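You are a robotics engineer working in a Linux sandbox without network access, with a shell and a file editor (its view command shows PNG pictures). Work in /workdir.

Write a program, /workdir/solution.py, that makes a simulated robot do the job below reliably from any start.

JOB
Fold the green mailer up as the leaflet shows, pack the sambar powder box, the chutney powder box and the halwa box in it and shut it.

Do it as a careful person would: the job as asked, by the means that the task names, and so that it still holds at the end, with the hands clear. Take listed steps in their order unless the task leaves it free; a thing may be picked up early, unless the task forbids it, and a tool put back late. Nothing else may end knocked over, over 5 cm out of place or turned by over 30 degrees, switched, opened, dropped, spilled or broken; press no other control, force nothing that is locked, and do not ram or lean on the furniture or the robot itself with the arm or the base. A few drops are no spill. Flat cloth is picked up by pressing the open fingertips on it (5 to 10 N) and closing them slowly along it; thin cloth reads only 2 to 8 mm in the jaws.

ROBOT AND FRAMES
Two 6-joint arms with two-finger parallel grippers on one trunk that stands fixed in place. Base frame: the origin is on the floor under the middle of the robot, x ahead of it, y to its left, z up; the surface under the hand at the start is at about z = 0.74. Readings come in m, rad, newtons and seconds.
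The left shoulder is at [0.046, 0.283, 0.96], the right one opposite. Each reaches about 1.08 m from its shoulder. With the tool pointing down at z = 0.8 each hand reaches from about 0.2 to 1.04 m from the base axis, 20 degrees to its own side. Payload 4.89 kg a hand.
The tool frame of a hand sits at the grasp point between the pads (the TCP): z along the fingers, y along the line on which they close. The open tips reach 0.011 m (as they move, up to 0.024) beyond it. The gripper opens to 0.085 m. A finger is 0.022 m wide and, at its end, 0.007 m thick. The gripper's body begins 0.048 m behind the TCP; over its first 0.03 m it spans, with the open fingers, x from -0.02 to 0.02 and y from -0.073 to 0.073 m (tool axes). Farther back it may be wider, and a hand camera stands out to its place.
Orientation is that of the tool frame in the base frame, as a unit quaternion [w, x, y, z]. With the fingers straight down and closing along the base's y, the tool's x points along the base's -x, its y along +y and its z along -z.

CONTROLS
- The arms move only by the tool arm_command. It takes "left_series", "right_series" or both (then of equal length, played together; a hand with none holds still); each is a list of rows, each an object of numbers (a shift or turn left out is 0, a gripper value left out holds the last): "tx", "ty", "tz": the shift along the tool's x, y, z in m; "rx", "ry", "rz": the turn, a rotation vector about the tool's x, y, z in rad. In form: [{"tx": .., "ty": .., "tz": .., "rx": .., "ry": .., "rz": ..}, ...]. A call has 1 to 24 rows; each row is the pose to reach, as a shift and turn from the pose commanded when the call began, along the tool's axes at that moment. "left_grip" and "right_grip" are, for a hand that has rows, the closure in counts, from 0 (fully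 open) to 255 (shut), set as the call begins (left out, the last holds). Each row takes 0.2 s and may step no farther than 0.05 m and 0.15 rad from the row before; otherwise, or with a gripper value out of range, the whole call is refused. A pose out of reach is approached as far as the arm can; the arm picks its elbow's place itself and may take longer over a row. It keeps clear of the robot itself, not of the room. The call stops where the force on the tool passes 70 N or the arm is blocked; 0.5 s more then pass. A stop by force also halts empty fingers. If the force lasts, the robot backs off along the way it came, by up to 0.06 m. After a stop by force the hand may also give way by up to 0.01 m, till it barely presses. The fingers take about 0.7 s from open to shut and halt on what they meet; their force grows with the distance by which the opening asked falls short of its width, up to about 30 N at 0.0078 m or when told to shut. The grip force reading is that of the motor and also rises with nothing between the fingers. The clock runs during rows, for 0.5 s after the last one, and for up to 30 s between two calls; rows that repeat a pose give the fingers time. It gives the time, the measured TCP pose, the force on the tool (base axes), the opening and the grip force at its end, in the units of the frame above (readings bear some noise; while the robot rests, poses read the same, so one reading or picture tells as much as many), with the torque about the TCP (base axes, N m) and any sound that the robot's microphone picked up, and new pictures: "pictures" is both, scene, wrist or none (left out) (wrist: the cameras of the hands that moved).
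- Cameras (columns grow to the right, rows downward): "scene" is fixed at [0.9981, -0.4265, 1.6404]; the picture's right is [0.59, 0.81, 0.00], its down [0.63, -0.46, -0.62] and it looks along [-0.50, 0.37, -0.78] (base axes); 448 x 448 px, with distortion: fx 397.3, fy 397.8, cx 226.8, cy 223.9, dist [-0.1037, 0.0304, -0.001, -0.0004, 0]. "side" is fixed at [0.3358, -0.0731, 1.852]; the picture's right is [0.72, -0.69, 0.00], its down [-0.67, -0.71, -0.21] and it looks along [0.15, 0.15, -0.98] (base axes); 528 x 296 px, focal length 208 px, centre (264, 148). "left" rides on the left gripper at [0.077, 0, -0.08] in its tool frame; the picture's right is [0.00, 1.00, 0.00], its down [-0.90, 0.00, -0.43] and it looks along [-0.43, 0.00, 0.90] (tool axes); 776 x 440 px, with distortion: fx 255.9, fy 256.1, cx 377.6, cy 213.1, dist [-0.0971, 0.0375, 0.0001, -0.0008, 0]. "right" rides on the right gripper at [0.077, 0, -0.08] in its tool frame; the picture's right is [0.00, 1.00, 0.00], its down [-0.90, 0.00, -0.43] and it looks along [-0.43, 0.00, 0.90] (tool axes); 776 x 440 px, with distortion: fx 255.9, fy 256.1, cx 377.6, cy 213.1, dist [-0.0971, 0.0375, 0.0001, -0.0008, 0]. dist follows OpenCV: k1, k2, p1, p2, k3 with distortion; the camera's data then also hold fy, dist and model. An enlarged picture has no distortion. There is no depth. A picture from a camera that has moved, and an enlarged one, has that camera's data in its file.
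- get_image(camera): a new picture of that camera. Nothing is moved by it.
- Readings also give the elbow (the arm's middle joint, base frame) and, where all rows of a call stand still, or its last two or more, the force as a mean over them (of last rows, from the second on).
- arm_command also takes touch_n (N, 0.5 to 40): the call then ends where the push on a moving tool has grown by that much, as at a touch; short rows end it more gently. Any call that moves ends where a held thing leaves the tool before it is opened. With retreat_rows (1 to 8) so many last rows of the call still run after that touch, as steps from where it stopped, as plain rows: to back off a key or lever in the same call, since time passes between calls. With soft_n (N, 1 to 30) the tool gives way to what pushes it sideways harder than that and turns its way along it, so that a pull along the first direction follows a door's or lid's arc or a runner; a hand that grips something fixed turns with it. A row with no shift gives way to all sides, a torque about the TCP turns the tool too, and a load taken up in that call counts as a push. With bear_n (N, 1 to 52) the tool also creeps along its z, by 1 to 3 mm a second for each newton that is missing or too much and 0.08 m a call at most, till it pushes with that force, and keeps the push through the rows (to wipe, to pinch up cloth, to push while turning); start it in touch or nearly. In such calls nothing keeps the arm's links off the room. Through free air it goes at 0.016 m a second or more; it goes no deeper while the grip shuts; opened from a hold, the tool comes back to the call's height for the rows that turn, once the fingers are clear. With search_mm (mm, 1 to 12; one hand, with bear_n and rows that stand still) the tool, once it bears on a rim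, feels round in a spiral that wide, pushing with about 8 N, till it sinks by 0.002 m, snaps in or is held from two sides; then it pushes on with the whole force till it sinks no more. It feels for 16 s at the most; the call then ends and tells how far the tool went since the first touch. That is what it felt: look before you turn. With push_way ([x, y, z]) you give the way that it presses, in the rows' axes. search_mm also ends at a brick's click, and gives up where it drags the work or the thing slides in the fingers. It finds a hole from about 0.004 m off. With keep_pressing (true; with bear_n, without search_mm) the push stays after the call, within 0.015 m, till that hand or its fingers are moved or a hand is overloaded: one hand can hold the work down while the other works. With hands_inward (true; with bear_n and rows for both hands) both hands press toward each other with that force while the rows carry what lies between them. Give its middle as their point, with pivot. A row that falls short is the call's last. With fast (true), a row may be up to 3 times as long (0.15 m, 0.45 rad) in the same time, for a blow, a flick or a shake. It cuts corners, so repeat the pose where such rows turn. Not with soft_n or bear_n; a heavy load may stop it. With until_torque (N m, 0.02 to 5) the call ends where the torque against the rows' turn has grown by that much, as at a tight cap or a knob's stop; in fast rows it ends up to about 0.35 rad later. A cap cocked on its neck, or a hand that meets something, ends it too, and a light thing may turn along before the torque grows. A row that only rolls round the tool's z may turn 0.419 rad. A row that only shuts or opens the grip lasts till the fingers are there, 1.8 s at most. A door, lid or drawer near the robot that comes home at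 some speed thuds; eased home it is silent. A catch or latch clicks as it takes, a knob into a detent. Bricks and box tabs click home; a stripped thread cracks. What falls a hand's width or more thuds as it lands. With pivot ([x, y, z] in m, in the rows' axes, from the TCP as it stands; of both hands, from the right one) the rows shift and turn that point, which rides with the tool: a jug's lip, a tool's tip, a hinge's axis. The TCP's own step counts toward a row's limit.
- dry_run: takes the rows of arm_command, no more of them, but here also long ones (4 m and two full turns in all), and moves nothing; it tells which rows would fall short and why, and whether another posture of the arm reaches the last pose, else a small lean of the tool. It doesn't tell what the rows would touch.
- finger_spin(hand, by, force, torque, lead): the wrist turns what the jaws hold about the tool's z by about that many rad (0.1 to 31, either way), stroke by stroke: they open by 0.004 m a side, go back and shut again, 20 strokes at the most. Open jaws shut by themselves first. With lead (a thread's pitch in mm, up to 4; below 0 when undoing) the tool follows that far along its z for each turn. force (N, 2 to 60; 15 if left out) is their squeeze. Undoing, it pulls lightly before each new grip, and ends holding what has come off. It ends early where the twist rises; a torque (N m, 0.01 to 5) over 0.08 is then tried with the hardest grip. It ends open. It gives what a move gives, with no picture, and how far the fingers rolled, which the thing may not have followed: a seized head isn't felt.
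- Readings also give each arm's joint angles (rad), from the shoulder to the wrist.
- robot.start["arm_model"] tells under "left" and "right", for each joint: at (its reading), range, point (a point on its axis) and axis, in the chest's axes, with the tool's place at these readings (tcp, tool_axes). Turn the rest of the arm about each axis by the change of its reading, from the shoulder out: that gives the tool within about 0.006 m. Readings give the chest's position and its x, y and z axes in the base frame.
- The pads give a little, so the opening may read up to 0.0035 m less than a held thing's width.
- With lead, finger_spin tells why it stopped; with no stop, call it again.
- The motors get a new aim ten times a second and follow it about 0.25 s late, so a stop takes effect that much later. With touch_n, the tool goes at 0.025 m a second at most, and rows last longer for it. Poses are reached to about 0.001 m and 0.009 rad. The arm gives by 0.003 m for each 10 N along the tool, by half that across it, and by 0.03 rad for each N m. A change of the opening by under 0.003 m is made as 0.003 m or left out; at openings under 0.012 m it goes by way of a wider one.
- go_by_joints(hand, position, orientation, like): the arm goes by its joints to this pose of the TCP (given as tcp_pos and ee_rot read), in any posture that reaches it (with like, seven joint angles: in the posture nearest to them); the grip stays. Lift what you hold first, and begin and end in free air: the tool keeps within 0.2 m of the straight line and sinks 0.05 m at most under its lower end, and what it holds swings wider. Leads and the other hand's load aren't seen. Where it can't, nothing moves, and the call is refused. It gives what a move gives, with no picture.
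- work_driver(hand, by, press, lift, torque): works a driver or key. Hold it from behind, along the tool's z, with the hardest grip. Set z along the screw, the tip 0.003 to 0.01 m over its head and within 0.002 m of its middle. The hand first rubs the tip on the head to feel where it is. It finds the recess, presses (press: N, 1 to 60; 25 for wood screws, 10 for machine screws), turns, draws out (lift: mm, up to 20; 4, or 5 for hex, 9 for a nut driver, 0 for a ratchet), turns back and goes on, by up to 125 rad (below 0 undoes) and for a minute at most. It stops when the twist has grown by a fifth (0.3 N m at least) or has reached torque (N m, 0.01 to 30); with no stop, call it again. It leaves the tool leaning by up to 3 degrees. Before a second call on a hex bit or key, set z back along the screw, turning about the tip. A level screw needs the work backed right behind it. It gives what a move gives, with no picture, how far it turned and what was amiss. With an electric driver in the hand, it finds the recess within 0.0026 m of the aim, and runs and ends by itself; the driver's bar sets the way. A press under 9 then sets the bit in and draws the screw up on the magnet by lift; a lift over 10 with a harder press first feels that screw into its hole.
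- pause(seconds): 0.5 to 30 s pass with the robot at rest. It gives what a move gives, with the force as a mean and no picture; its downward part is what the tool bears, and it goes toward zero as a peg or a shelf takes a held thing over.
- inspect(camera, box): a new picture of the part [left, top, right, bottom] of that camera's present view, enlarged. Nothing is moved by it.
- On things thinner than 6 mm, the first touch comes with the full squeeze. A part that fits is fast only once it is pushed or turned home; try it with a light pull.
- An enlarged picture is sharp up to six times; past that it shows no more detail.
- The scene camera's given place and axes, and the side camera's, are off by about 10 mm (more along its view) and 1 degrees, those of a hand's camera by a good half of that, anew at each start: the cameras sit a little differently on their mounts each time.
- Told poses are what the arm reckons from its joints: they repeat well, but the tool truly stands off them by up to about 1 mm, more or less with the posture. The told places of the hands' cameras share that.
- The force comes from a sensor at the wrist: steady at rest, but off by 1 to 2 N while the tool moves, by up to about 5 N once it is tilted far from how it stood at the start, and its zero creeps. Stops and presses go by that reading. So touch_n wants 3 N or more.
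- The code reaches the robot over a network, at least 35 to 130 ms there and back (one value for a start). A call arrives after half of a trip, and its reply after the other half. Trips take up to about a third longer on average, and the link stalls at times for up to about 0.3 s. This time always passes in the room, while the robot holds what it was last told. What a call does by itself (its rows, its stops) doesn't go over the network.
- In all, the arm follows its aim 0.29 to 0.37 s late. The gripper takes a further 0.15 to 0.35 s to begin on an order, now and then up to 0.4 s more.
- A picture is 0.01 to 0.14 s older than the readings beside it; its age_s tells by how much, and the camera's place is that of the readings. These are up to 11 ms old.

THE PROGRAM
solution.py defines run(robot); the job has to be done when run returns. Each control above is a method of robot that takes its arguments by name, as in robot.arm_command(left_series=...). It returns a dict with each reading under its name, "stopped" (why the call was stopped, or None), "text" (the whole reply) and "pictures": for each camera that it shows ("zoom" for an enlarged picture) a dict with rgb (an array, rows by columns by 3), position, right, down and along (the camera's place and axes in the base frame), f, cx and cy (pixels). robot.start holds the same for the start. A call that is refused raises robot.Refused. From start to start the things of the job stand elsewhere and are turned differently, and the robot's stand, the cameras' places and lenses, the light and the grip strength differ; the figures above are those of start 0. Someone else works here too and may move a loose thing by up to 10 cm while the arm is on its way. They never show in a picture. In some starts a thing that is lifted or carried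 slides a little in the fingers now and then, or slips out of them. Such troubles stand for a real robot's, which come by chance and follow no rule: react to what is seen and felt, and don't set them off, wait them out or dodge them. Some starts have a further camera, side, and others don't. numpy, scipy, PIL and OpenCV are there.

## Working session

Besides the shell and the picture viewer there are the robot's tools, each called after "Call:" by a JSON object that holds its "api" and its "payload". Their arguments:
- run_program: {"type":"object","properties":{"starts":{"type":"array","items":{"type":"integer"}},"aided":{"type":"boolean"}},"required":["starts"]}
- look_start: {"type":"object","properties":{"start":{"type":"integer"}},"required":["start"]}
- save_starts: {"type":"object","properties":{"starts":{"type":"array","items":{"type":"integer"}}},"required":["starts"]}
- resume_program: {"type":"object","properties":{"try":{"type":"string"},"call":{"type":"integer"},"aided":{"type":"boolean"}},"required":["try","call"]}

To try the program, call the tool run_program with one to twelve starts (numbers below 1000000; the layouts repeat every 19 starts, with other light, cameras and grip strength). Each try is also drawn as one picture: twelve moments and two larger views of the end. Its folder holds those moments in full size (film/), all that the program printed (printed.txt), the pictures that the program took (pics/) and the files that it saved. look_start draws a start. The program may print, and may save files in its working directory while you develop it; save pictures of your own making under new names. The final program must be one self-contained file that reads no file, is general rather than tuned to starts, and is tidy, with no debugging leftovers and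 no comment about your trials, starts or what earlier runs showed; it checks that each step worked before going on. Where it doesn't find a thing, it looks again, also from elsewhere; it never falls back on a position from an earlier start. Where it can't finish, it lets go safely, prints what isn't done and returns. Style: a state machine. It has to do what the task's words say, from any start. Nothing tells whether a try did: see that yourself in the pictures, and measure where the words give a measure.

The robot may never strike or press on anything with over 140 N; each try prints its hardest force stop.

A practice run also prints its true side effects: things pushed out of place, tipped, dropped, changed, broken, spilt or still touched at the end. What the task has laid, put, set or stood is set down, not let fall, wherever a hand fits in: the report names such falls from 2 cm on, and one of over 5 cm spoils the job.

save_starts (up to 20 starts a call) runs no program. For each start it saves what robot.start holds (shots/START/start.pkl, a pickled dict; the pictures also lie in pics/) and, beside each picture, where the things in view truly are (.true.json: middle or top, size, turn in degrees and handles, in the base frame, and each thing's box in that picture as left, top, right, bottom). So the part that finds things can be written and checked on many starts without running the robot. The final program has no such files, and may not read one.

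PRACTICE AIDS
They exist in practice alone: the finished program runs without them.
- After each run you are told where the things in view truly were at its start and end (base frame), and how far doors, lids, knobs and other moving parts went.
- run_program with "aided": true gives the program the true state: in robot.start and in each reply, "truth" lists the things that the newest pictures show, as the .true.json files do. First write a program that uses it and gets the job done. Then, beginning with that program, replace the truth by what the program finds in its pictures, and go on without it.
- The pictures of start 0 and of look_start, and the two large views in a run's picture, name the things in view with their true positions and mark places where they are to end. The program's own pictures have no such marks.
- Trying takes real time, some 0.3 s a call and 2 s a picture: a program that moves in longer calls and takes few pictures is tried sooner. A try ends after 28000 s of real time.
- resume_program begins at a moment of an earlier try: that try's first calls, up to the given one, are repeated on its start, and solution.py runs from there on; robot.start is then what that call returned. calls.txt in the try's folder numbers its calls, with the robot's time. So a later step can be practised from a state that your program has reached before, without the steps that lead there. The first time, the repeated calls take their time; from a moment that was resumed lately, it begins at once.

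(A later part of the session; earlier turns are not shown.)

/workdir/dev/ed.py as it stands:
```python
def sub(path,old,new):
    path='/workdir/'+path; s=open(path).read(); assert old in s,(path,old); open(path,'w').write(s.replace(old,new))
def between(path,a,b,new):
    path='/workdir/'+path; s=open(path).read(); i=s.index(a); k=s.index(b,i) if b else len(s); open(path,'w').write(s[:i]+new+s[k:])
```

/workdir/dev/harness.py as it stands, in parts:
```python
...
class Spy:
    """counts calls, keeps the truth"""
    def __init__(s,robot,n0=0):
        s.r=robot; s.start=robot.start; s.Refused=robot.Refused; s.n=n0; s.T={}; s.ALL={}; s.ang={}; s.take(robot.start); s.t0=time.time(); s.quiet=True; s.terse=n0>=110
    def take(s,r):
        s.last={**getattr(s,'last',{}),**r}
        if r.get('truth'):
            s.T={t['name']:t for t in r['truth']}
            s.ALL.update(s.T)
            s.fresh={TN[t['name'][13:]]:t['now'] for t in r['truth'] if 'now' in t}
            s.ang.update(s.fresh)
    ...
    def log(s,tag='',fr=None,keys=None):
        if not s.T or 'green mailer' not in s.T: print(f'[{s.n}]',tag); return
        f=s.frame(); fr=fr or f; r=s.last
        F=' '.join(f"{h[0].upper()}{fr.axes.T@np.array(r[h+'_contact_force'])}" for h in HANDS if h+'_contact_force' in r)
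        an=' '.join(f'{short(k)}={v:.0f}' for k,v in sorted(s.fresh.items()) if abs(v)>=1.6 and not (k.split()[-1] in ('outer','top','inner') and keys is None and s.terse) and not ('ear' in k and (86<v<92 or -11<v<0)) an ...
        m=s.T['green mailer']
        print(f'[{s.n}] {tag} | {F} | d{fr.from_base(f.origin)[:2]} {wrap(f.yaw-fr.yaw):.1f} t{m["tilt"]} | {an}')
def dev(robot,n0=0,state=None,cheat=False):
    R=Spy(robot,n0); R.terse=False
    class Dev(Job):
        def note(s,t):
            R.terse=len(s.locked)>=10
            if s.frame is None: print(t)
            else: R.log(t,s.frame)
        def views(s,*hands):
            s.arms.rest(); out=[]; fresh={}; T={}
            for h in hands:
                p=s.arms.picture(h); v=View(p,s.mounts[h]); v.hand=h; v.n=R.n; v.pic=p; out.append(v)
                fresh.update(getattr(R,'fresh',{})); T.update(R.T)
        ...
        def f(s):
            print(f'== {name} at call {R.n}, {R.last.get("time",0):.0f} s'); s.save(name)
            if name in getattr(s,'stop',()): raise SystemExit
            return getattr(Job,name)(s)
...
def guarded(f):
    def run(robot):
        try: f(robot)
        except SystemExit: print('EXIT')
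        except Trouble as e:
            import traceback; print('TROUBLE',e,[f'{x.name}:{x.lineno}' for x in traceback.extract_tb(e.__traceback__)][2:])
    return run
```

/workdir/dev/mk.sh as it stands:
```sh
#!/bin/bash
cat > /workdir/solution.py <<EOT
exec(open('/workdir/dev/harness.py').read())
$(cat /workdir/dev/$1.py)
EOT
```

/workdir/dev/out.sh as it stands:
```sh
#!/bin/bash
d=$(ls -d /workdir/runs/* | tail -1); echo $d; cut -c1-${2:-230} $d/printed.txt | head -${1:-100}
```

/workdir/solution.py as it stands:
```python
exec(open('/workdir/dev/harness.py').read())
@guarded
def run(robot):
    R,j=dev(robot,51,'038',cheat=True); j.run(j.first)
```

```bash
cd /workdir && rm -f solution.py && python - <<'E'
exec(open('dev/ed.py').read())
sub('dev/harness.py',"s.last={**getattr(s,'last',{}),**r}","s.last={**s.last,**r}")
sub('dev/harness.py',"s.r=robot; s.start=robot.start;","s.r=robot; s.last={}; s.fresh={}; s.start=robot.start;")
sub('dev/harness.py',"    R=Spy(robot,n0); R.terse=False\n","    R=Spy(robot,n0); R.terse=False\n    if 'left_tcp_pos' not in R.start: R.start=R.pause(seconds=0.5)\n")
sub('dev/harness.py',"""        try: f(robot)
        except SystemExit: print('EXIT')
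""","""        import sys,traceback; out=sys.stdout; sys.stdout=open('log.txt','w',buffering=1)
        try: f(robot)
        except SystemExit: print('EXIT')
""")
s=open('dev/harness.py').read()
s=s.replace("""    return run
""","""        except Exception: print(traceback.format_exc()[-700:])
        sys.stdout.close(); sys.stdout=out
    return run
""")
open('dev/harness.py','w').write(s)
open('dev/out.sh','w').write('''#!/bin/bash
d=$(ls -d /workdir/runs/${3:-}* | tail -1); echo $d; cut -c1-${2:-200} $d/log.txt | head -${1:-120}
''')
E
dev/mk.sh t4
```

```text
(no output)
```

Call:
{"api": "resume_program", "payload": {"try": "runs/038_start18", "call": 51, "aided": true}}

```text
start 18: the program ran to its end; ended at 85 s after 6 calls; force stops 1, the hardest at 70 N; side effects: none; picture: runs/040_start18/film.png
truly, at the start (base frame, m): green mailer middle [0.619, -0.131, 0.741], turned 87.0 degrees; sambar powder box middle [0.484, 0.258, 0.75], turned -33.0 degrees; green mailer inside top [0.615, -0.13, 0.743], turned 87.0 degrees; chutney powder box middle [0.691, 0.187, 0.75], turned -113.0 degrees; halwa box middle [0.441, -0.497, 0.75], turned 173.0 degrees; green mailer left wall top middle [0.61, -0.305, 0.741], turned to 0.0 degrees (shut 90.0, open 0.0); green mailer left inner wall middle [0.608, -0.339, 0.741], turned to 0.0 degrees (shut 90.0, open 0.0); green mailer left back ear middle [0.521, -0.257, 0.741], turned to 0.0 degrees (shut 90.0, open 0.0); green mailer left outer wall middle [0.612, -0.27, 0.741], turned to -0.0 degrees (shut 90.0, open 0.0); green mailer left lid wing middle [0.43, -0.24, 0.741], turned to 0.0 degrees (shut 90.0, open 0.0); green mailer left front ear middle [0.703, -0.267, 0.741],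 turned to -0.0 degrees (shut 90.0, open 0.0); green mailer right inner wall middle [0.631, 0.078, 0.741], turned to 0.0 degrees (shut 90.0, open 0.0); green mailer back wall middle [0.527, -0.125, 0.741], turned to -0.0 degrees (shut 90.0, open 0.0); green mailer right wall top middle [0.629, 0.044, 0.741], turned to 0.0 degrees (shut 90.0, open 0.0); green mailer lid middle [0.437, -0.12, 0.741], turned to -0.0 degrees (shut 90.0, open 0.0); green mailer right back ear middle [0.536, 0.006, 0.741], turned to 0.0 degrees (shut 90.0, open 0.0)
truly, at the end (base frame, m): green mailer middle [0.595, -0.045, 0.742], turned 79.0 degrees; sambar powder box middle [0.533, 0.405, 0.75], turned 0.0 degrees; green mailer inside top [0.591, -0.045, 0.743], turned 79.0 degrees; chutney powder box middle [0.689, 0.405, 0.75], turned 0.0 degrees; halwa box middle [0.441, -0.497, 0.75], turned 173.0 degrees; green mailer right lid wing middle [0.438, 0.107, 0.742], turned to 0.0 degrees (shut 90.0, open 0.0); green mailer left front ear middle [0.659, -0.192, 0.742], turned to 0.0 degrees (shut 90.0, open 0.0); green mailer left outer wall middle [0.569, -0.183, 0.742], turned to 0.0 degrees (shut 90.0, open 0.0); green mailer front wall middle [0.685, -0.063, 0.742], turned to 0.0 degrees (shut 90.0, open 0.0); green mailer right back ear middle [0.531, 0.101, 0.742], turned to 0.0 degrees (shut 90.0, open 0.0); green mailer left wall top middle [0.562, -0.217, 0.742], turned to 0.0 degrees (shut 90.0, open 0.0); green mailer left inner wall middle [0.556, -0.251, 0.742], turned to 0.0 degrees (shut 90.0, open 0.0); green mailer lid middle [0.416, -0.011, 0.742], turned to 0.0 degrees (shut 90.0, open 0.0); green mailer left back ear middle [0.481, -0.158, 0.742], turned to 0.1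 degrees (shut 90.0, open 0.0); green mailer tuck flap middle [0.331, 0.005, 0.742], turned to 0.1 degrees (shut 90.0, open 0.0); green mailer back wall middle [0.504, -0.028, 0.742], turned to -0.0 degrees (shut 90.0, open 0.0)
truly, parts that move: green mailer left wall top turns from 90 (shut) to 0 (open) degrees: 0 at the start, 0 to 0 on the way, 0 at the end; green mailer left inner wall turns from 90 (shut) to 0 (open) degrees: 0 at the start, 0 to 0 on the way, 0 at the end; green mailer left back ear turns from 90 (shut) to 0 (open) degrees: 0 at the start, 0 to 0.1 on the way, 0.1 at the end; green mailer left outer wall turns from 90 (shut) to 0 (open) degrees: -0 at the start, -0 to -0 on the way, 0 at the end; green mailer left lid wing turns from 90 (shut) to 0 (open) degrees: 0 at the start, 0 to 0 on the way, 0 at the end; green mailer left front ear turns from 90 (shut) to 0 (open) degrees: -0 at the start, -0 to -0 on the way, 0 at the end; green mailer right inner wall turns from 90 (shut) to 0 (open) degrees: 0 at the start, 0 to 0 on the way, 0 at the end; green mailer back wall turns from 90 (shut) to 0 (open) degrees: -0 at the start, -0 to -0 on the way, -0 at the end
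```

```bash
cd /workdir; dev/out.sh 100 170
```

```text
/workdir/runs/040_start18
== align at call 51, 75 s
[56] look2  q0.78 0.619 -0.134 87 err[ 3.6 -0.5] 0.2 
  !! call 57 stopped in row 17 (left hand): the force on the tool passed its limit at 70 N (the readings are from after the stop); the commanded pose is now the measured 
While turning the blank to face the robot: a move was stopped (stopped in row 17 (left hand): the force on the tool passed its limit at 70 N (the readings are from after 
[57] recover | L[ 0.4 -0.5  0.4] R[ 0.4  0.3 -0.4] | d[83.4 29. ] -7.7 t0 | 
EXIT
```

```bash
cd /workdir && ls && ls runs | tail -8 && wc -l src/*.py dev/*.py && cat src/00_head.py src/10_geometry.py src/20_arms.py
```

```text
dev
pics
runs
shots
solution.py
src
start0
033_start9
034_start9
035_start9
036_start9
037_start13
038_start18
039_start18
040_start18
   17 src/00_head.py
  163 src/10_geometry.py
  115 src/20_arms.py
  361 src/30_seeing.py
  158 src/40_hands.py
  243 src/50_folding.py
  123 src/60_packing.py
   86 src/70_closing.py
  180 src/80_job.py
   20 dev/cam.py
    4 dev/ed.py
  118 dev/harness.py
   71 dev/lib0.py
   15 dev/off.py
   15 dev/show.py
   52 dev/t1.py
    9 dev/t2.py
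   14 dev/t3.py
    3 dev/t4.py
 1767 total
"""Folds the green mailer, packs the three boxes into it and shuts it.

The hand cameras are calibrated on the flat blank. After each step a model of the
mailer is fitted to their pictures, which gives its place and its crease angles;
a step whose result falls short is done again.
"""
from collections import Counter
from functools import cached_property

import cv2
import numpy as np
from scipy.ndimage import map_coordinates
from scipy.spatial.transform import Rotation


class Trouble(Exception):
    """A step cannot go on."""
# ---------------------------------------------------------------- geometry

HANDS = ("left", "right")
DOWN = np.diag([-1.0, 1.0, -1.0])       # fingers down, camera towards the robot
UP = np.array([0.0, 0.0, 1.0])
TABLE_Z = 0.74
OPEN = 85.0                             # mm between the pads
PAD_HALF_WIDTH = 11.0
PAD_THICKNESS = 7.5


def sin(degrees):
    return np.sin(np.radians(degrees))


def cos(degrees):
    return np.cos(np.radians(degrees))


def wrap(degrees, middle=0.0):
    return (degrees - middle + 180.0) % 360.0 - 180.0 + middle


def unit(vector):
    vector = np.asarray(vector, float)
    return vector / np.linalg.norm(vector, axis=-1, keepdims=True)


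def span(first, last, step):
    return np.linspace(first, last, max(2, int(np.ceil(abs(last - first) / step)) + 1))


def turn(axis, degrees):
    """Rotation matrix about 'x', 'y', 'z' or a unit vector."""
    if isinstance(axis, str):
        axis = np.eye(3)["xyz".index(axis)]
    return cv2.Rodrigues(np.radians(degrees) * np.asarray(axis, float))[0]


def attitude(camera=-90.0, lean=0.0, towards=0.0):
    """Tool axes: the camera stands at one bearing, the hand leans towards another."""
    return turn((-sin(towards), cos(towards), 0.0), lean) @ turn("z", camera + 180.0) @ DOWN


def tip_reach(gap):
    """How far the fingertips stand beyond the TCP at this opening, in mm."""
    return np.sqrt(57.5 ** 2 - (gap / 2 - 5.7) ** 2) - 33.2


def tip(gap=0.0, x=0.0, y=0.0):
    """A point of the tool, level with the fingertips, in mm."""
    return np.array([x, y, tip_reach(gap)])


def leading_corner(axes, direction, gap=0.0):
    """The point of the fingertips that goes first along a direction."""
    local = np.clip(4 * axes.T @ direction, -1, 1)
    return tip(gap, PAD_HALF_WIDTH * local[0], (gap / 2 + PAD_THICKNESS) * local[1])


class Frame:
    """A place on the table; points in it are in mm above the table top."""

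    def __init__(self, x, y, yaw):
        self.x, self.y, self.yaw = float(x), float(y), float(yaw)
        self.origin = np.array([x, y, TABLE_Z])
        self.axes = turn("z", yaw)

    def to_base(self, points):
        return self.origin + np.asarray(points, float) @ self.axes.T / 1000.0

    def from_base(self, points):
        return (np.asarray(points, float) - self.origin) @ self.axes * 1000.0

    def moved(self, x, y, yaw=0.0):
        """This frame shifted along its own axes and turned."""
        return Frame(*self.to_base((x, y, 0.0))[:2], self.yaw + yaw)

    def is_near(self, goal, mm, degrees):
        return np.linalg.norm(self.from_base(goal.origin)) < mm and abs(wrap(goal.yaw - self.yaw)) < degrees

    def way_to(self, goal):
        """Frames that lead to another one in small steps."""
        shift, swing = self.from_base(goal.origin)[:2], wrap(goal.yaw - self.yaw)
        shares = span(0.0, 1.0, 1 / max(abs(swing) / 4, np.linalg.norm(shift) / 15, 1))[1:]
        return [self.moved(*shift * share, swing * share) for share in shares]

    def pose(self, point, axes, tool_point=None):
        """The TCP pose that puts a point of the tool (default: the shut tips) at a point."""
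        tool_point = tip() if tool_point is None else tool_point
        return self.to_base(np.asarray(point, float) - axes @ tool_point), self.axes @ axes


# ---------------------------------------------------------------- the mailer and the boxes

CARD = 3.0
HALF_LENGTH, HALF_WIDTH, HEIGHT = 108.3, 60.4, 63.0
EAR_X, WING_X = 104.8, 97.0
LID_Y, TUCK_Y, END_Y = 123.4, 241.0, 297.5
TOP_X, INNER_X, END_X = 171.4, 178.1, 237.5
SIDES = {"left": -1, "right": 1}
MIDDLE = np.array([0.0, 50.0, 0.0])     # middle of the flat blank
BLANK_RADIUS = 260.0

BOXES = {"sambar": (90.0, 52.0), "chutney": (75.0, 50.0), "halwa": (85.0, 50.0)}
BOX_HEIGHT = 20.0


def mirrored(half):
    return half + [(-x, y) for x, y in reversed(half)]


def make_panels():
    """name: (parent, point on the crease, axis of folding, outline), as the blank lies flat."""
    notch = [(10.5 * cos(a), -LID_Y + 10.5 * sin(a)) for a in (75, 50, 25, 0)]
    corner = [(72 + 20 * cos(a), END_Y - 20 + 20 * sin(a)) for a in (0, 22, 45, 68, 90)]
    ear = [(EAR_X, 63), (156, 63), (159.5, 68), (159.5, 105), (135, 118.5), (EAR_X, 121)]
    wing = [(WING_X, 126), (105, 127.5), (115, 132), (123, 137.5), (135, 151), (144, 164),
            (150, 176), (150, 215), (WING_X, 234)]
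    panels = {
        "base": (None, None, None,
                 mirrored([(HALF_LENGTH, -HALF_WIDTH), (HALF_LENGTH, HALF_WIDTH)])),
        "front": ("base", (0, -HALF_WIDTH), (-1, 0),
                  mirrored(notch + [(EAR_X, -LID_Y), (EAR_X, -HALF_WIDTH)])),
        "back": ("base", (0, HALF_WIDTH), (1, 0), mirrored([(EAR_X, HALF_WIDTH), (EAR_X, LID_Y)])),
        "lid": ("back", (0, LID_Y), (1, 0), mirrored([(WING_X, LID_Y), (WING_X, TUCK_Y)])),
        "tuck": ("lid", (0, TUCK_Y), (1, 0), mirrored([(92, TUCK_Y)] + corner)),
    }
    for side, s in SIDES.items():
        def add(name, parent, x, outline):
            panels[f"{side} {name}"] = (parent, (s * x, 0), (0, -s), [(s * u, v) for u, v in outline])

        def strip(x0, y0, x1, y1):
            return [(x0, -y0), (x1, -y1), (x1, y1), (x0, y0)]

        add("front ear", "front", EAR_X, [(u, -v) for u, v in ear])
        add("back ear", "back", EAR_X, ear)
        add("wing", "lid", WING_X, wing)
        add("outer", "base", HALF_LENGTH, strip(HALF_LENGTH, 61.7, TOP_X, 61.7))
        add("top", f"{side} outer", TOP_X, strip(TOP_X, 57.4, INNER_X, 57.4))
        add("inner", f"{side} top", INNER_X, strip(INNER_X, 57.4, END_X, 54.5))
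    return panels


PANELS = make_panels()


def place_panels(angles):
    """name: (rotation, shift) that carries each panel from flat to the given crease angles."""
    placed = {"base": (np.eye(3), np.zeros(3))}
    for name, (parent, point, axis, _) in PANELS.items():
        if parent:
            outer_turn, outer_shift = placed[parent]
            point = np.array([*point, CARD / 2])
            own = turn((*axis, 0.0), angles.get(name, 0.0))
            placed[name] = (outer_turn @ own, outer_turn @ (point - own @ point) + outer_shift)
    return placed


def on_panel(angles, name, x, y, z=0.0):
    """Where a point of the flat blank (z = 0: its outer face) lies, and the panel's axes."""
    axes, shift = place_panels(angles)[name]
    return axes @ (x, y, z) + shift, axes
# ---------------------------------------------------------------- the arms

ROLL_MIDDLE = {"left": -30.0, "right": 30.0}     # middle of each wrist's travel, degrees
FREE_FORCE = 2.5                                 # N; under it a hand counts as touching nothing


def split_attitude(hand, axes):
    """(lean vector, roll about the upright) of a tool, in radians."""
    pivot = np.cross((0.0, 0.0, -1.0), axes[:, 2])
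    size = np.linalg.norm(pivot)
    lean = pivot * np.arctan2(size, -axes[2, 2]) / max(size, 1e-12)
    flat = Rotation.from_rotvec(-lean).as_matrix() @ axes @ DOWN
    roll = wrap(np.degrees(np.arctan2(flat[1, 0], flat[0, 0])), ROLL_MIDDLE[hand])
    return np.array([lean[0], lean[1], np.radians(roll)])


def join_attitude(parts):
    lean = Rotation.from_rotvec([parts[0], parts[1], 0.0]).as_matrix()
    return lean @ turn("z", np.degrees(parts[2])) @ DOWN


class Arms:
    """Both arms: poses go in, rows go out, and the pose last commanded is kept."""

    def __init__(self, robot):
        self.robot = robot
        self.reading = robot.start
        self.aim = {hand: self.pose(hand) for hand in HANDS}
        self.loaded = dict.fromkeys(HANDS, False)
        self.carrying = False
        self.clicks = 0

    def pose(self, hand):
        w, x, y, z = self.reading[f"{hand}_ee_rot"]
        return np.array(self.reading[f"{hand}_tcp_pos"]), Rotation.from_quat([x, y, z, w]).as_matrix()

    def force(self, hand):
        return np.array(self.reading[f"{hand}_contact_force"])

    def gap(self, hand):
        return self.reading[f"{hand}_finger_gap"] * 1000.0

    def take(self, reading):
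        self.reading = reading
        self.clicks += sum(line.count("click") for line in reading["text"].splitlines() if line.startswith("heard"))

    def picture(self, camera):
        return self.robot.get_image(camera=camera)["pictures"][camera]

    def rest(self, seconds=0.5):
        self.take(self.robot.pause(seconds=seconds))

    def rows(self, hand, poses, step):
        """The way through the poses, cut into steps that one row may take."""
        rows, (p0, r0) = [], self.aim[hand]
        for p1, r1 in poses:
            a0, a1 = split_attitude(hand, r0), split_attitude(hand, r1)
            swing = np.hypot(np.linalg.norm((a1 - a0)[:2]), a1[2] - a0[2])
            count = max(1, int(np.ceil(max(np.linalg.norm(p1 - p0) / step, swing / 0.12))))
            for share in np.arange(1, count + 1) / count:
                rows.append((p0 + (p1 - p0) * share, join_attitude(a0 + (a1 - a0) * share)))
            p0, r0 = p1, r1
        return rows

    def move(self, ways, gap=None, step=0.045, **options):
        """Take each hand through its poses; gives the reason of a stop, or None."""
        for hand in ways:
            if np.linalg.norm(self.force(hand)) < FREE_FORCE and not self.loaded[hand]:
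                self.aim[hand] = self.pose(hand)
        plans = {hand: self.rows(hand, poses, step) for hand, poses in ways.items()}
        length = max(map(len, plans.values()))
        plans = {hand: rows + rows[-1:] * (length - len(rows)) for hand, rows in plans.items()}
        for first in range(0, length, 24):
            part = {hand: rows[first:first + 24] for hand, rows in plans.items()}
            call = dict(options)
            for hand, rows in part.items():
                call[f"{hand}_series"] = [self.row(hand, pose) for pose in rows]
                if gap is not None and first == 0:
                    call[f"{hand}_grip"] = grip_counts(gap)
            self.take(self.robot.arm_command(**call))
            stopped = self.reading["stopped"]
            self.aim.update({hand: rows[-1] for hand, rows in part.items()})
            if stopped:
                self.aim = {hand: self.pose(hand) for hand in HANDS}
            if stopped and "left the tool" in stopped and not self.carrying:
                rest = {hand: self.remaining(hand, rows, first) for hand, rows in plans.items()}
                return self.move(rest, None, step, **options)
            if stopped:
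                return stopped
        return None

    def remaining(self, hand, rows, first):
        """The rows that lie beyond the one at which the hand stands."""
        place, axes = self.aim[hand]
        away = [np.linalg.norm(p - place) + 0.05 * np.linalg.norm(r - axes) for p, r in rows[first:first + 24]]
        return rows[min(first + int(np.argmin(away)) + 1, len(rows) - 1):]

    def row(self, hand, pose):
        place, axes = self.aim[hand]
        numbers = np.r_[axes.T @ (pose[0] - place), Rotation.from_matrix(axes.T @ pose[1]).as_rotvec()]
        return dict(zip(("tx", "ty", "tz", "rx", "ry", "rz"), map(float, numbers)))

    def go(self, hand, poses, gap=None, **options):
        return self.move({hand: poses}, gap, **options)

    def shift(self, hand, vector, **options):
        place, axes = self.aim[hand]
        return self.go(hand, [(place + vector, axes)], **options)

    def grip(self, hand, gap):
        self.go(hand, [self.aim[hand]], gap)


def grip_counts(gap):
    return int(np.clip(round(255 * (1 - gap / OPEN)), 0, 255))
```

```bash
cd /workdir && cat src/30_seeing.py
```

```text
# ---------------------------------------------------------------- pictures

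GREEN = 0.12                            # least greenness of the mailer's card
MOUNT_SPREAD = np.array([6.0, 6.0, 6.0, 0.7, 0.7, 0.7])     # mm and degrees


def greenness(rgb):
    return (rgb[..., 1] - np.maximum(rgb[..., 0], rgb[..., 2])) / (rgb[..., 1] + 10.0)


def chroma(rgb):
    """(redness, yellowness), which do not change with the brightness."""
    level = np.log(rgb + 10.0)
    return level[..., :2] - level[..., 1:]


def is_robot(rgb):
    """The colours of the grippers and arms: dark grey or light blue."""
    warmth = chroma(rgb).sum(-1)
    return (greenness(rgb) < GREEN) & ((warmth < -0.25) | (warmth < 0.22) & (rgb.max(-1) < 75))


def grid(*axes):
    return np.stack(np.meshgrid(*axes, indexing="ij"), -1)


class View:
    """A picture and its camera; the mount is the camera's offset from its told place."""

    def __init__(self, picture, mount):
        self.rgb = cv2.GaussianBlur(np.asarray(picture["rgb"], np.float32), (0, 0), 0.6)
        self.place = np.array(picture["position"], float)
        self.axes = np.column_stack([picture["right"], picture["down"], picture["along"]])
        self.focal = np.array([picture["f"], picture.get("fy", picture["f"])])
        self.centre = np.array([picture["cx"], picture["cy"]]) - 0.5
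        self.lens = picture.get("dist", np.zeros(5))
        self.mount = mount

    def camera(self):
        return (self.place + self.axes @ self.mount[:3] / 1000.0,
                self.axes @ cv2.Rodrigues(np.radians(self.mount[3:]))[0])

    def project(self, points):
        place, axes = self.camera()
        seen = (points - place) @ axes
        x, y = np.moveaxis(np.clip(seen[..., :2] / np.maximum(seen[..., 2:], 1e-6), -2.2, 2.2), -1, 0)
        k1, k2, p1, p2, k3 = self.lens
        r2 = np.minimum(x * x + y * y, 4.8)
        gain = 1 + r2 * (k1 + r2 * (k2 + r2 * k3))
        bent = np.stack([x * gain + 2 * p1 * x * y + p2 * (r2 + 2 * x * x),
                         y * gain + 2 * p2 * x * y + p1 * (r2 + 2 * y * y)], -1)
        return bent * self.focal + self.centre

    def sample(self, pixels):
        """The colours at these pixels; black outside the picture."""
        colours = [map_coordinates(self.rgb[..., k], [pixels[..., 1], pixels[..., 0]], order=1) for k in range(3)]
        return np.stack(colours, -1)

    def colours(self, points):
        return self.sample(self.project(points))

    @cached_property
    def rays(self):
        """A coarse bundle of rays, and for each how much it speaks for card."""
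        place, axes = self.camera()
        rays = unit(grid(span(-1.7, 1.7, 0.024), span(-0.95, 0.95, 0.024), [1.0]).reshape(-1, 3)) @ axes.T
        rgb = self.colours(place + rays)
        useful = ~is_robot(rgb) & (rays[:, 2] < 0.1)
        return rays[useful], np.where(greenness(rgb[useful]) > GREEN, 1.0, -1.0)


# ---------------------------------------------------------------- finding the mailer

CHART_SIZE, CHART_ORIGIN = np.array([500, 440]), np.array([250.0, 135.0])


def make_charts():
    """For each panel, a mask of it in the flat blank, at 1 mm a pixel."""
    charts = np.zeros((len(PANELS), *CHART_SIZE[::-1]), np.uint8)
    for chart, (_, _, _, outline) in zip(charts, PANELS.values()):
        cv2.fillPoly(chart, [np.round(outline + CHART_ORIGIN).astype(np.int32)], 1)
    return charts.astype(bool)


def make_rim():
    """Points along the panels' outlines: panel, place, outward direction, and whether it is a cut edge."""
    rim = []
    for index, (name, (_, _, _, outline)) in enumerate(PANELS.items()):
        creases = [(point, axis) for key, (parent, point, axis, _) in PANELS.items() if parent and name in (key, parent)]
        corners = np.array(outline, float)
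        sense = np.sign(cv2.contourArea(corners.astype(np.float32), True))
        for start, end in zip(corners, np.roll(corners, -1, 0)):
            count = max(1, round(np.linalg.norm(end - start) / 6.0))
            outward = sense * unit(end - start)[::-1] * (1, -1)
            for share in (np.arange(count) + 0.5) / count:
                spot = start + (end - start) * share
                cut = all(abs((spot - point) @ np.abs(axis[::-1])) > 0.5 for point, axis in creases)
                rim.append((index, (*spot, CARD / 2), (*outward, 0.0), cut))
    return [np.array(column) for column in zip(*rim)]


CHARTS = make_charts()
RIM_PANEL, RIM_PLACE, RIM_OUTWARD, RIM_CUT = make_rim()


class Shape:
    """The mailer at a place on the table, with given crease angles."""

    def __init__(self, frame, angles):
        self.frame, self.angles = frame, angles
        placed = place_panels(angles).values()
        self.turns = np.array([frame.axes @ axes for axes, _ in placed])
        self.shifts = frame.to_base([shift for _, shift in placed])

    def directions(self, panels, vectors):
        return np.einsum("nij,nj->ni", self.turns[panels], vectors)

    def points(self, panels, spots):
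        return self.shifts[panels] + self.directions(panels, spots) / 1000.0

    def first_hit(self, eye, rays):
        """How far (mm) each ray goes till it meets card."""
        nearest = np.full(len(rays), np.inf)
        for chart, axes, shift in zip(CHARTS, self.turns, self.shifts):
            start, way = (eye - shift) @ axes * 1000.0, rays @ axes
            far = (CARD / 2 - start[2]) / (way[:, 2] + 1e-9)
            spot = np.clip(start[:2] + far[:, None] * way[:, :2] + CHART_ORIGIN + 0.5, 0, CHART_SIZE - 1).astype(int)
            hit = (far > 0) & chart[spot[:, 1], spot[:, 0]]
            nearest[hit] = np.minimum(nearest[hit], far[hit])
        return nearest

    def votes(self, views):
        """By how many the green rays outnumber the others among those that meet this shape."""
        return sum(view.rays[1][np.isfinite(self.first_hit(view.camera()[0], view.rays[0]))].sum() for view in views)

    def edges(self, view, reach):
        """The rim points that a view should show, each with the edge found within reach (pixels) of it."""
        eye = view.camera()[0]
        facing = self.turns[RIM_PANEL, :, 2]
        tilt = np.sum(unit(eye - self.points(RIM_PANEL, RIM_PLACE)) * facing, -1)
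        spots = RIM_PLACE + np.sign(tilt)[:, None] * UP * CARD / 2
        points, outward = self.points(RIM_PANEL, spots), self.directions(RIM_PANEL, RIM_OUTWARD)
        rays, far = unit(points - eye), np.linalg.norm(points - eye, axis=-1) * 1000.0
        aside = unit(np.cross(rays, np.cross(outward, facing)))
        aside *= np.sign(np.sum(aside * outward, -1))[:, None]
        behind = self.first_hit(eye, unit(points + 0.005 * aside - eye))
        brown = RIM_CUT & (np.sum(rays * outward, -1) < -0.45) & (behind > far + 15)
        shown = (np.abs(tilt) > 0.2) & (self.first_hit(eye, rays) > far - 3) & (np.isinf(behind) | brown)
        pixels = view.project(points[shown])
        along = view.project((points + 0.001 * np.cross(outward, facing))[shown]) - pixels
        normals = unit(along[:, ::-1] * (1, -1) + 1e-9)
        normals *= np.sign(np.sum(normals * (view.project((points + 0.001 * aside)[shown]) - pixels), -1))[:, None]
        offsets, found, hidden = find_edges(view, pixels, normals, reach)
        keep = np.flatnonzero(shown)[found]
        targets = (pixels + offsets[:, None] * normals)[found]
        return RIM_PANEL[keep], spots[keep], targets, normals[found], np.count_nonzero(found | ~hidden)


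def find_edges(view, pixels, normals, reach):
    """Search along each normal for the place where green ends: offset, found, hidden."""
    steps = np.arange(-reach - 4.0, reach + 11.1, 0.5)
    rgb = view.sample(pixels[:, None] + steps[None, :, None] * normals[:, None])
    green, tone, robot = greenness(rgb), rgb[..., 1] - rgb[..., 0], is_robot(rgb)

    def moved(values, by):
        return values[..., 8 + by:len(steps) - 22 + by]

    fall = moved(tone, -2) - moved(tone, 2)
    good = ((moved(green, -5) > GREEN) & (moved(green, -5) - moved(green, 3) > 0.1)
            & ~(moved(robot, 5) & moved(robot, 20)) & (fall > 3.0))
    good[:, 1:-1] &= (fall[:, 1:-1] >= fall[:, :-2]) & (fall[:, 1:-1] >= fall[:, 2:])
    good[:, [0, -1]] = False
    best = np.argmax(good * np.sqrt(np.abs(fall)) * np.exp(-(moved(steps, 0) / reach) ** 2), -1).clip(1)
    before, peak, after = (fall[np.arange(len(fall)), best + k] for k in (-1, 0, 1))
    fine = (after - before) / np.maximum(2 * (2 * peak - before - after), 1e-6)
    return steps[8 + best] + 0.5 * fine, good.any(-1), robot.mean(-1) > 0.3


def fit_shape(views, shape, free=(), mounts=()):
    """Lay the shape's edges on those in the pictures; gives the shape and the share of edges that agree.

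    The place is fitted, with the crease angles named in free and, in place, the given camera mounts.
    """
    count = 3 + len(free)

    def unpack(state):
        for mount, values in zip(mounts, state[count:].reshape(-1, 6)):
            mount[:] = values
        bent = {name: shape.angles.get(name, 0.0) + by for name, by in zip(free, state[3:count])}
        return Shape(shape.frame.moved(*state[:3]), {**shape.angles, **bent})

    def misfit(state, matches):
        moved = unpack(state)
        return np.concatenate([np.sum((view.project(moved.points(panels, spots)) - targets) * normals, -1)
                               for view, (panels, spots, targets, normals, _) in zip(views, matches)])

    state = np.r_[np.zeros(count), np.ravel(mounts)]
    spread = np.r_[30.0, 30.0, 15.0, np.full(len(free), 4.0), np.tile(MOUNT_SPREAD, len(mounts))]
    for reach in (14, 10, 6, 4, 3):
        matches = [unpack(state).edges(view, reach) for view in views]
        for _ in range(4):
            off = misfit(state, matches)
            slopes = np.column_stack([(misfit(state + 0.01 * step, matches) - off) / 0.01 for step in np.eye(len(state))])
            weighted = slopes.T / (1 + (off / (0.25 * reach)) ** 2)
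            state = state - np.linalg.solve(weighted @ slopes + np.diag(spread ** -2), weighted @ off + state * spread ** -2)
    agreeing = np.count_nonzero(np.abs(misfit(state, matches)) < 1.5)
    return unpack(state), agreeing / max(sum(match[-1] for match in matches), 30)


def search_place(views, shape):
    """The shape where it covers most green, within a hand's width of where it was."""
    for reach, swing in ((120.0, 36.0), (24.0, 8.0)):
        shifts = np.linspace(-reach, reach, 7)
        moves = grid(shifts, shifts, np.linspace(-swing, swing, 5)).reshape(-1, 3)
        shape = max((Shape(shape.frame.moved(*move), shape.angles) for move in moves), key=lambda one: one.votes(views))
    return shape


def search_angle(views, shape, name):
    """The shape with one crease at the angle that the pictures speak for most."""
    def support(one):
        edges = sum(len(one.edges(view, 3)[0]) for view in views)
        return one.votes(views) + edges - 0.04 * abs(one.angles[name] - shape.angles[name])

    return max((Shape(shape.frame, {**shape.angles, name: angle}) for angle in np.arange(0.0, 126.0, 5.0)), key=support)


def search_blank(views):
    """The flat blank, wherever it lies on the table."""
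    step, half = 6.0, 50
    cells = grid(np.arange(-100, 1250, step), np.arange(-800, 800, step), [0.0])[:, :, 0]
    votes = np.zeros(cells.shape[:2], np.float32)
    for view in views:
        rgb = view.colours(cells / 1000.0 + TABLE_Z * UP)
        votes += np.where(greenness(rgb) > GREEN, 1.0, -1.0) * ~is_robot(rgb)
    chart, around = CHARTS.any(0), grid(*[np.arange(-half, half + 1) * step] * 2, [0.0])[:, :, 0]
    found = []
    for yaw in np.arange(-180.0, 180.0, 4.0):
        spot = np.clip((around @ turn("z", yaw) + MIDDLE)[..., :2] + CHART_ORIGIN, 0, CHART_SIZE - 1).astype(int)
        match = cv2.matchTemplate(votes.clip(-1, 1), chart[spot[..., 1], spot[..., 0]].astype(np.float32), cv2.TM_CCORR)
        row, column = np.unravel_index(np.argmax(match), match.shape)
        found.append((match[row, column], *cells[row + half, column + half, :2] / 1000.0, yaw))
    return Shape(Frame(*max(found)[1:]).moved(*-MIDDLE[:2]), {})


# ---------------------------------------------------------------- finding the boxes

BORDER = 4.0                            # mm of colour round a box's white label
CLEAR = 0.06                            # least step in chroma from label to border
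BORDER_HUES = {"chutney": 5.0, "sambar": 42.0, "halwa": 80.0}       # degrees in the chroma plane


def border_contrasts(view, name, places, height):
    """For each place (x, y, yaw) of a box: the step in chroma from label to border, on its four sides."""
    length, width = BOXES[name]
    spots = np.array([[[(x * (width / 2 - inset), along * (length / 2 - 9)) if x else (along * (width / 2 - 9), y * (length / 2 - inset))
                        for along in np.linspace(-1, 1, 7)]
                       for x, y in ((1, 0), (-1, 0), (0, 1), (0, -1))]
                      for inset in (BORDER - 2.0, BORDER + 2.0)]) @ (1, 1j) / 1000.0
    spots = (places[:, :2] @ (1, 1j))[:, None, None, None] + np.exp(1j * np.radians(places[:, 2]))[:, None, None, None] * spots
    rgb = view.colours(np.stack([spots.real, spots.imag, np.full(spots.shape, TABLE_Z + height / 1000.0)], -1))
    hues = chroma(rgb)
    return np.mean((hues[:, 0] - hues[:, 1]) * ~is_robot(rgb).any(1)[..., None], -2)


def fit_box(view, name, near, height=BOX_HEIGHT, reach=12.0, swing=90.0):
    """The best place of a box close to a frame, and how clearly it shows (0: not at all)."""
    hue = np.array([cos(BORDER_HUES[name]), sin(BORDER_HUES[name])])
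    best = np.array([near.x, near.y, near.yaw])
    for reach, step, swing, notch in ((reach, 3.0, swing, 9.0), (3.0, 1.0, 6.0, 2.0), (0.8, 0.4, 1.5, 0.5)):
        shifts = span(-reach, reach, step) / 1000.0
        places = best + grid(shifts, shifts, span(-swing, swing, notch)).reshape(-1, 3)
        contrasts = border_contrasts(view, name, places, height)
        index = np.argmax(np.sqrt((contrasts @ hue).clip(0)).sum(-1))
        best, sides = places[index], contrasts[index]
    seen = np.degrees(np.arctan2(*sides.sum(0)[::-1]))
    its_colour = min(BORDER_HUES, key=lambda key: abs(BORDER_HUES[key] - seen)) == name
    return Frame(*best), np.sort(sides @ hue)[:2].clip(0).prod() ** 0.5 * its_colour


def pale_patches(view, count):
    """The middles of the label-sized patches that stand out most by being pale."""
    cells = grid(np.arange(0.15, 1.05, 0.004), np.arange(-0.8, 0.8, 0.004), [TABLE_Z + BOX_HEIGHT / 1000.0])[:, :, 0]
    rgb = view.colours(cells)
    warmth = chroma(rgb).sum(-1).clip(0.0, 1.2)
    label = cv2.blur((~is_robot(rgb) & (greenness(rgb) < GREEN)).astype(np.float32), (9, 9)) > 0.7
    contrast = (cv2.blur(warmth, (25, 25)) - cv2.blur(warmth, (9, 9))) * label
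    peaks = np.argwhere((contrast > 0.03) & (contrast == cv2.dilate(contrast, np.ones((13, 13)))))
    return [Frame(*cells[row, column, :2], 0.0) for row, column in sorted(peaks, key=lambda peak: -contrast[tuple(peak)])[:count]]


def search_boxes(views, names, height=BOX_HEIGHT):
    """name: frame, for those of the boxes that the pictures show."""
    patches = [(view, patch) for view in views for patch in pale_patches(view, 6)]
    found = {}
    for name in names:
        fits = [fit_box(view, name, patch, height) for view, patch in patches]
        box, contrast = max(fits, key=lambda fit: fit[1], default=(None, 0.0))
        if contrast > CLEAR:
            found[name] = box
    return found


# ---------------------------------------------------------------- the table

WORKING_HALF_WIDTH = 0.375              # m to each side in which no box may stand while the mailer is folded


class Table:
    """A map of the table top: where it ends, and where the leaflet's stand takes up room."""

    STEP = 0.005

    def __init__(self, views, frame, boxes):
        self.xs, self.ys = np.arange(0.15, 1.05, self.STEP), np.arange(-0.6, 0.6, self.STEP)
        self.cells = grid(self.xs, self.ys, [TABLE_Z])[:, :, 0]
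        from_blank = self.from_blank(frame)
        top = (from_blank < 0.008) | (self.from_boxes(boxes) < 0.06)
        for view in views:
            rgb = view.colours(self.cells)
            plain = ~is_robot(rgb) & (greenness(rgb) < 0.0)
            beside = plain & (from_blank > 0.01) & (from_blank < 0.06)
            if beside.any():
                red, yellow = np.moveaxis(chroma(rgb) - np.median(chroma(rgb[beside]), 0), -1, 0)
                wood = plain & (red + yellow > -0.12) & (np.abs(red - yellow) < 0.2)
                top |= cv2.medianBlur(wood.astype(np.uint8), 5) > 0
        self.top = cv2.morphologyEx(top.astype(np.uint8), cv2.MORPH_CLOSE, np.ones((5, 5))) > 0
        middle = np.searchsorted(self.xs, frame.to_base(MIDDLE)[0])
        on_top = self.top[:middle, np.abs(self.ys) < 0.4].mean(1) > 0.6
        self.near = self.xs[middle - np.argmin(np.r_[on_top[::-1], False])]
        self.far = self.xs[middle - 1 + np.argmin(np.pad(self.top[middle:], ((0, 1), (0, 0))), 0)]

    def distance_to(self, mask):
        return cv2.distanceTransform((~mask).astype(np.uint8), cv2.DIST_L2, 5) * self.STEP

    def from_blank(self, frame):
        spot = np.clip(frame.from_base(self.cells)[..., :2] + CHART_ORIGIN, 0, CHART_SIZE - 1).astype(int)
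        return self.distance_to(CHARTS.any(0)[spot[..., 1], spot[..., 0]])

    def from_boxes(self, boxes):
        distances = [np.linalg.norm(self.cells - box.origin, axis=-1) for box in boxes]
        return np.min([np.ones(self.cells.shape[:2]), *distances], 0)

    def place(self, wanted, in_front, behind):
        """A working place on the middle line, with room (m) towards the robot and towards the leaflet."""
        return Frame(min(max(wanted, self.near + in_front), self.far[np.abs(self.ys) < 0.16].min() - behind), 0.0, -90.0)

    def turning_x(self):
        """How far out the blank's middle may lie while it is turned."""
        radius = BLANK_RADIUS / 1000.0 + 0.015
        within = np.abs(self.ys) < radius
        return np.min(self.far[within] - np.sqrt(radius ** 2 - self.ys[within] ** 2))

    def parking(self, box, others, frame):
        """The free spot beside the working room that is nearest to a box."""
        free = ((self.distance_to(~self.top) > 0.07) & (self.from_boxes(others) > 0.125) & (self.from_blank(frame) > 0.07)
                & (self.cells[..., 1] * np.sign(box.y) > WORKING_HALF_WIDTH + 0.03) & (self.cells[..., 0] < 0.75))
        if not free.any():
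            raise Trouble("there is no room to set a box aside")
        spots = self.cells[free]
        return Frame(*spots[np.argmin(np.linalg.norm(spots - box.origin, axis=-1))][:2], -90.0)
```

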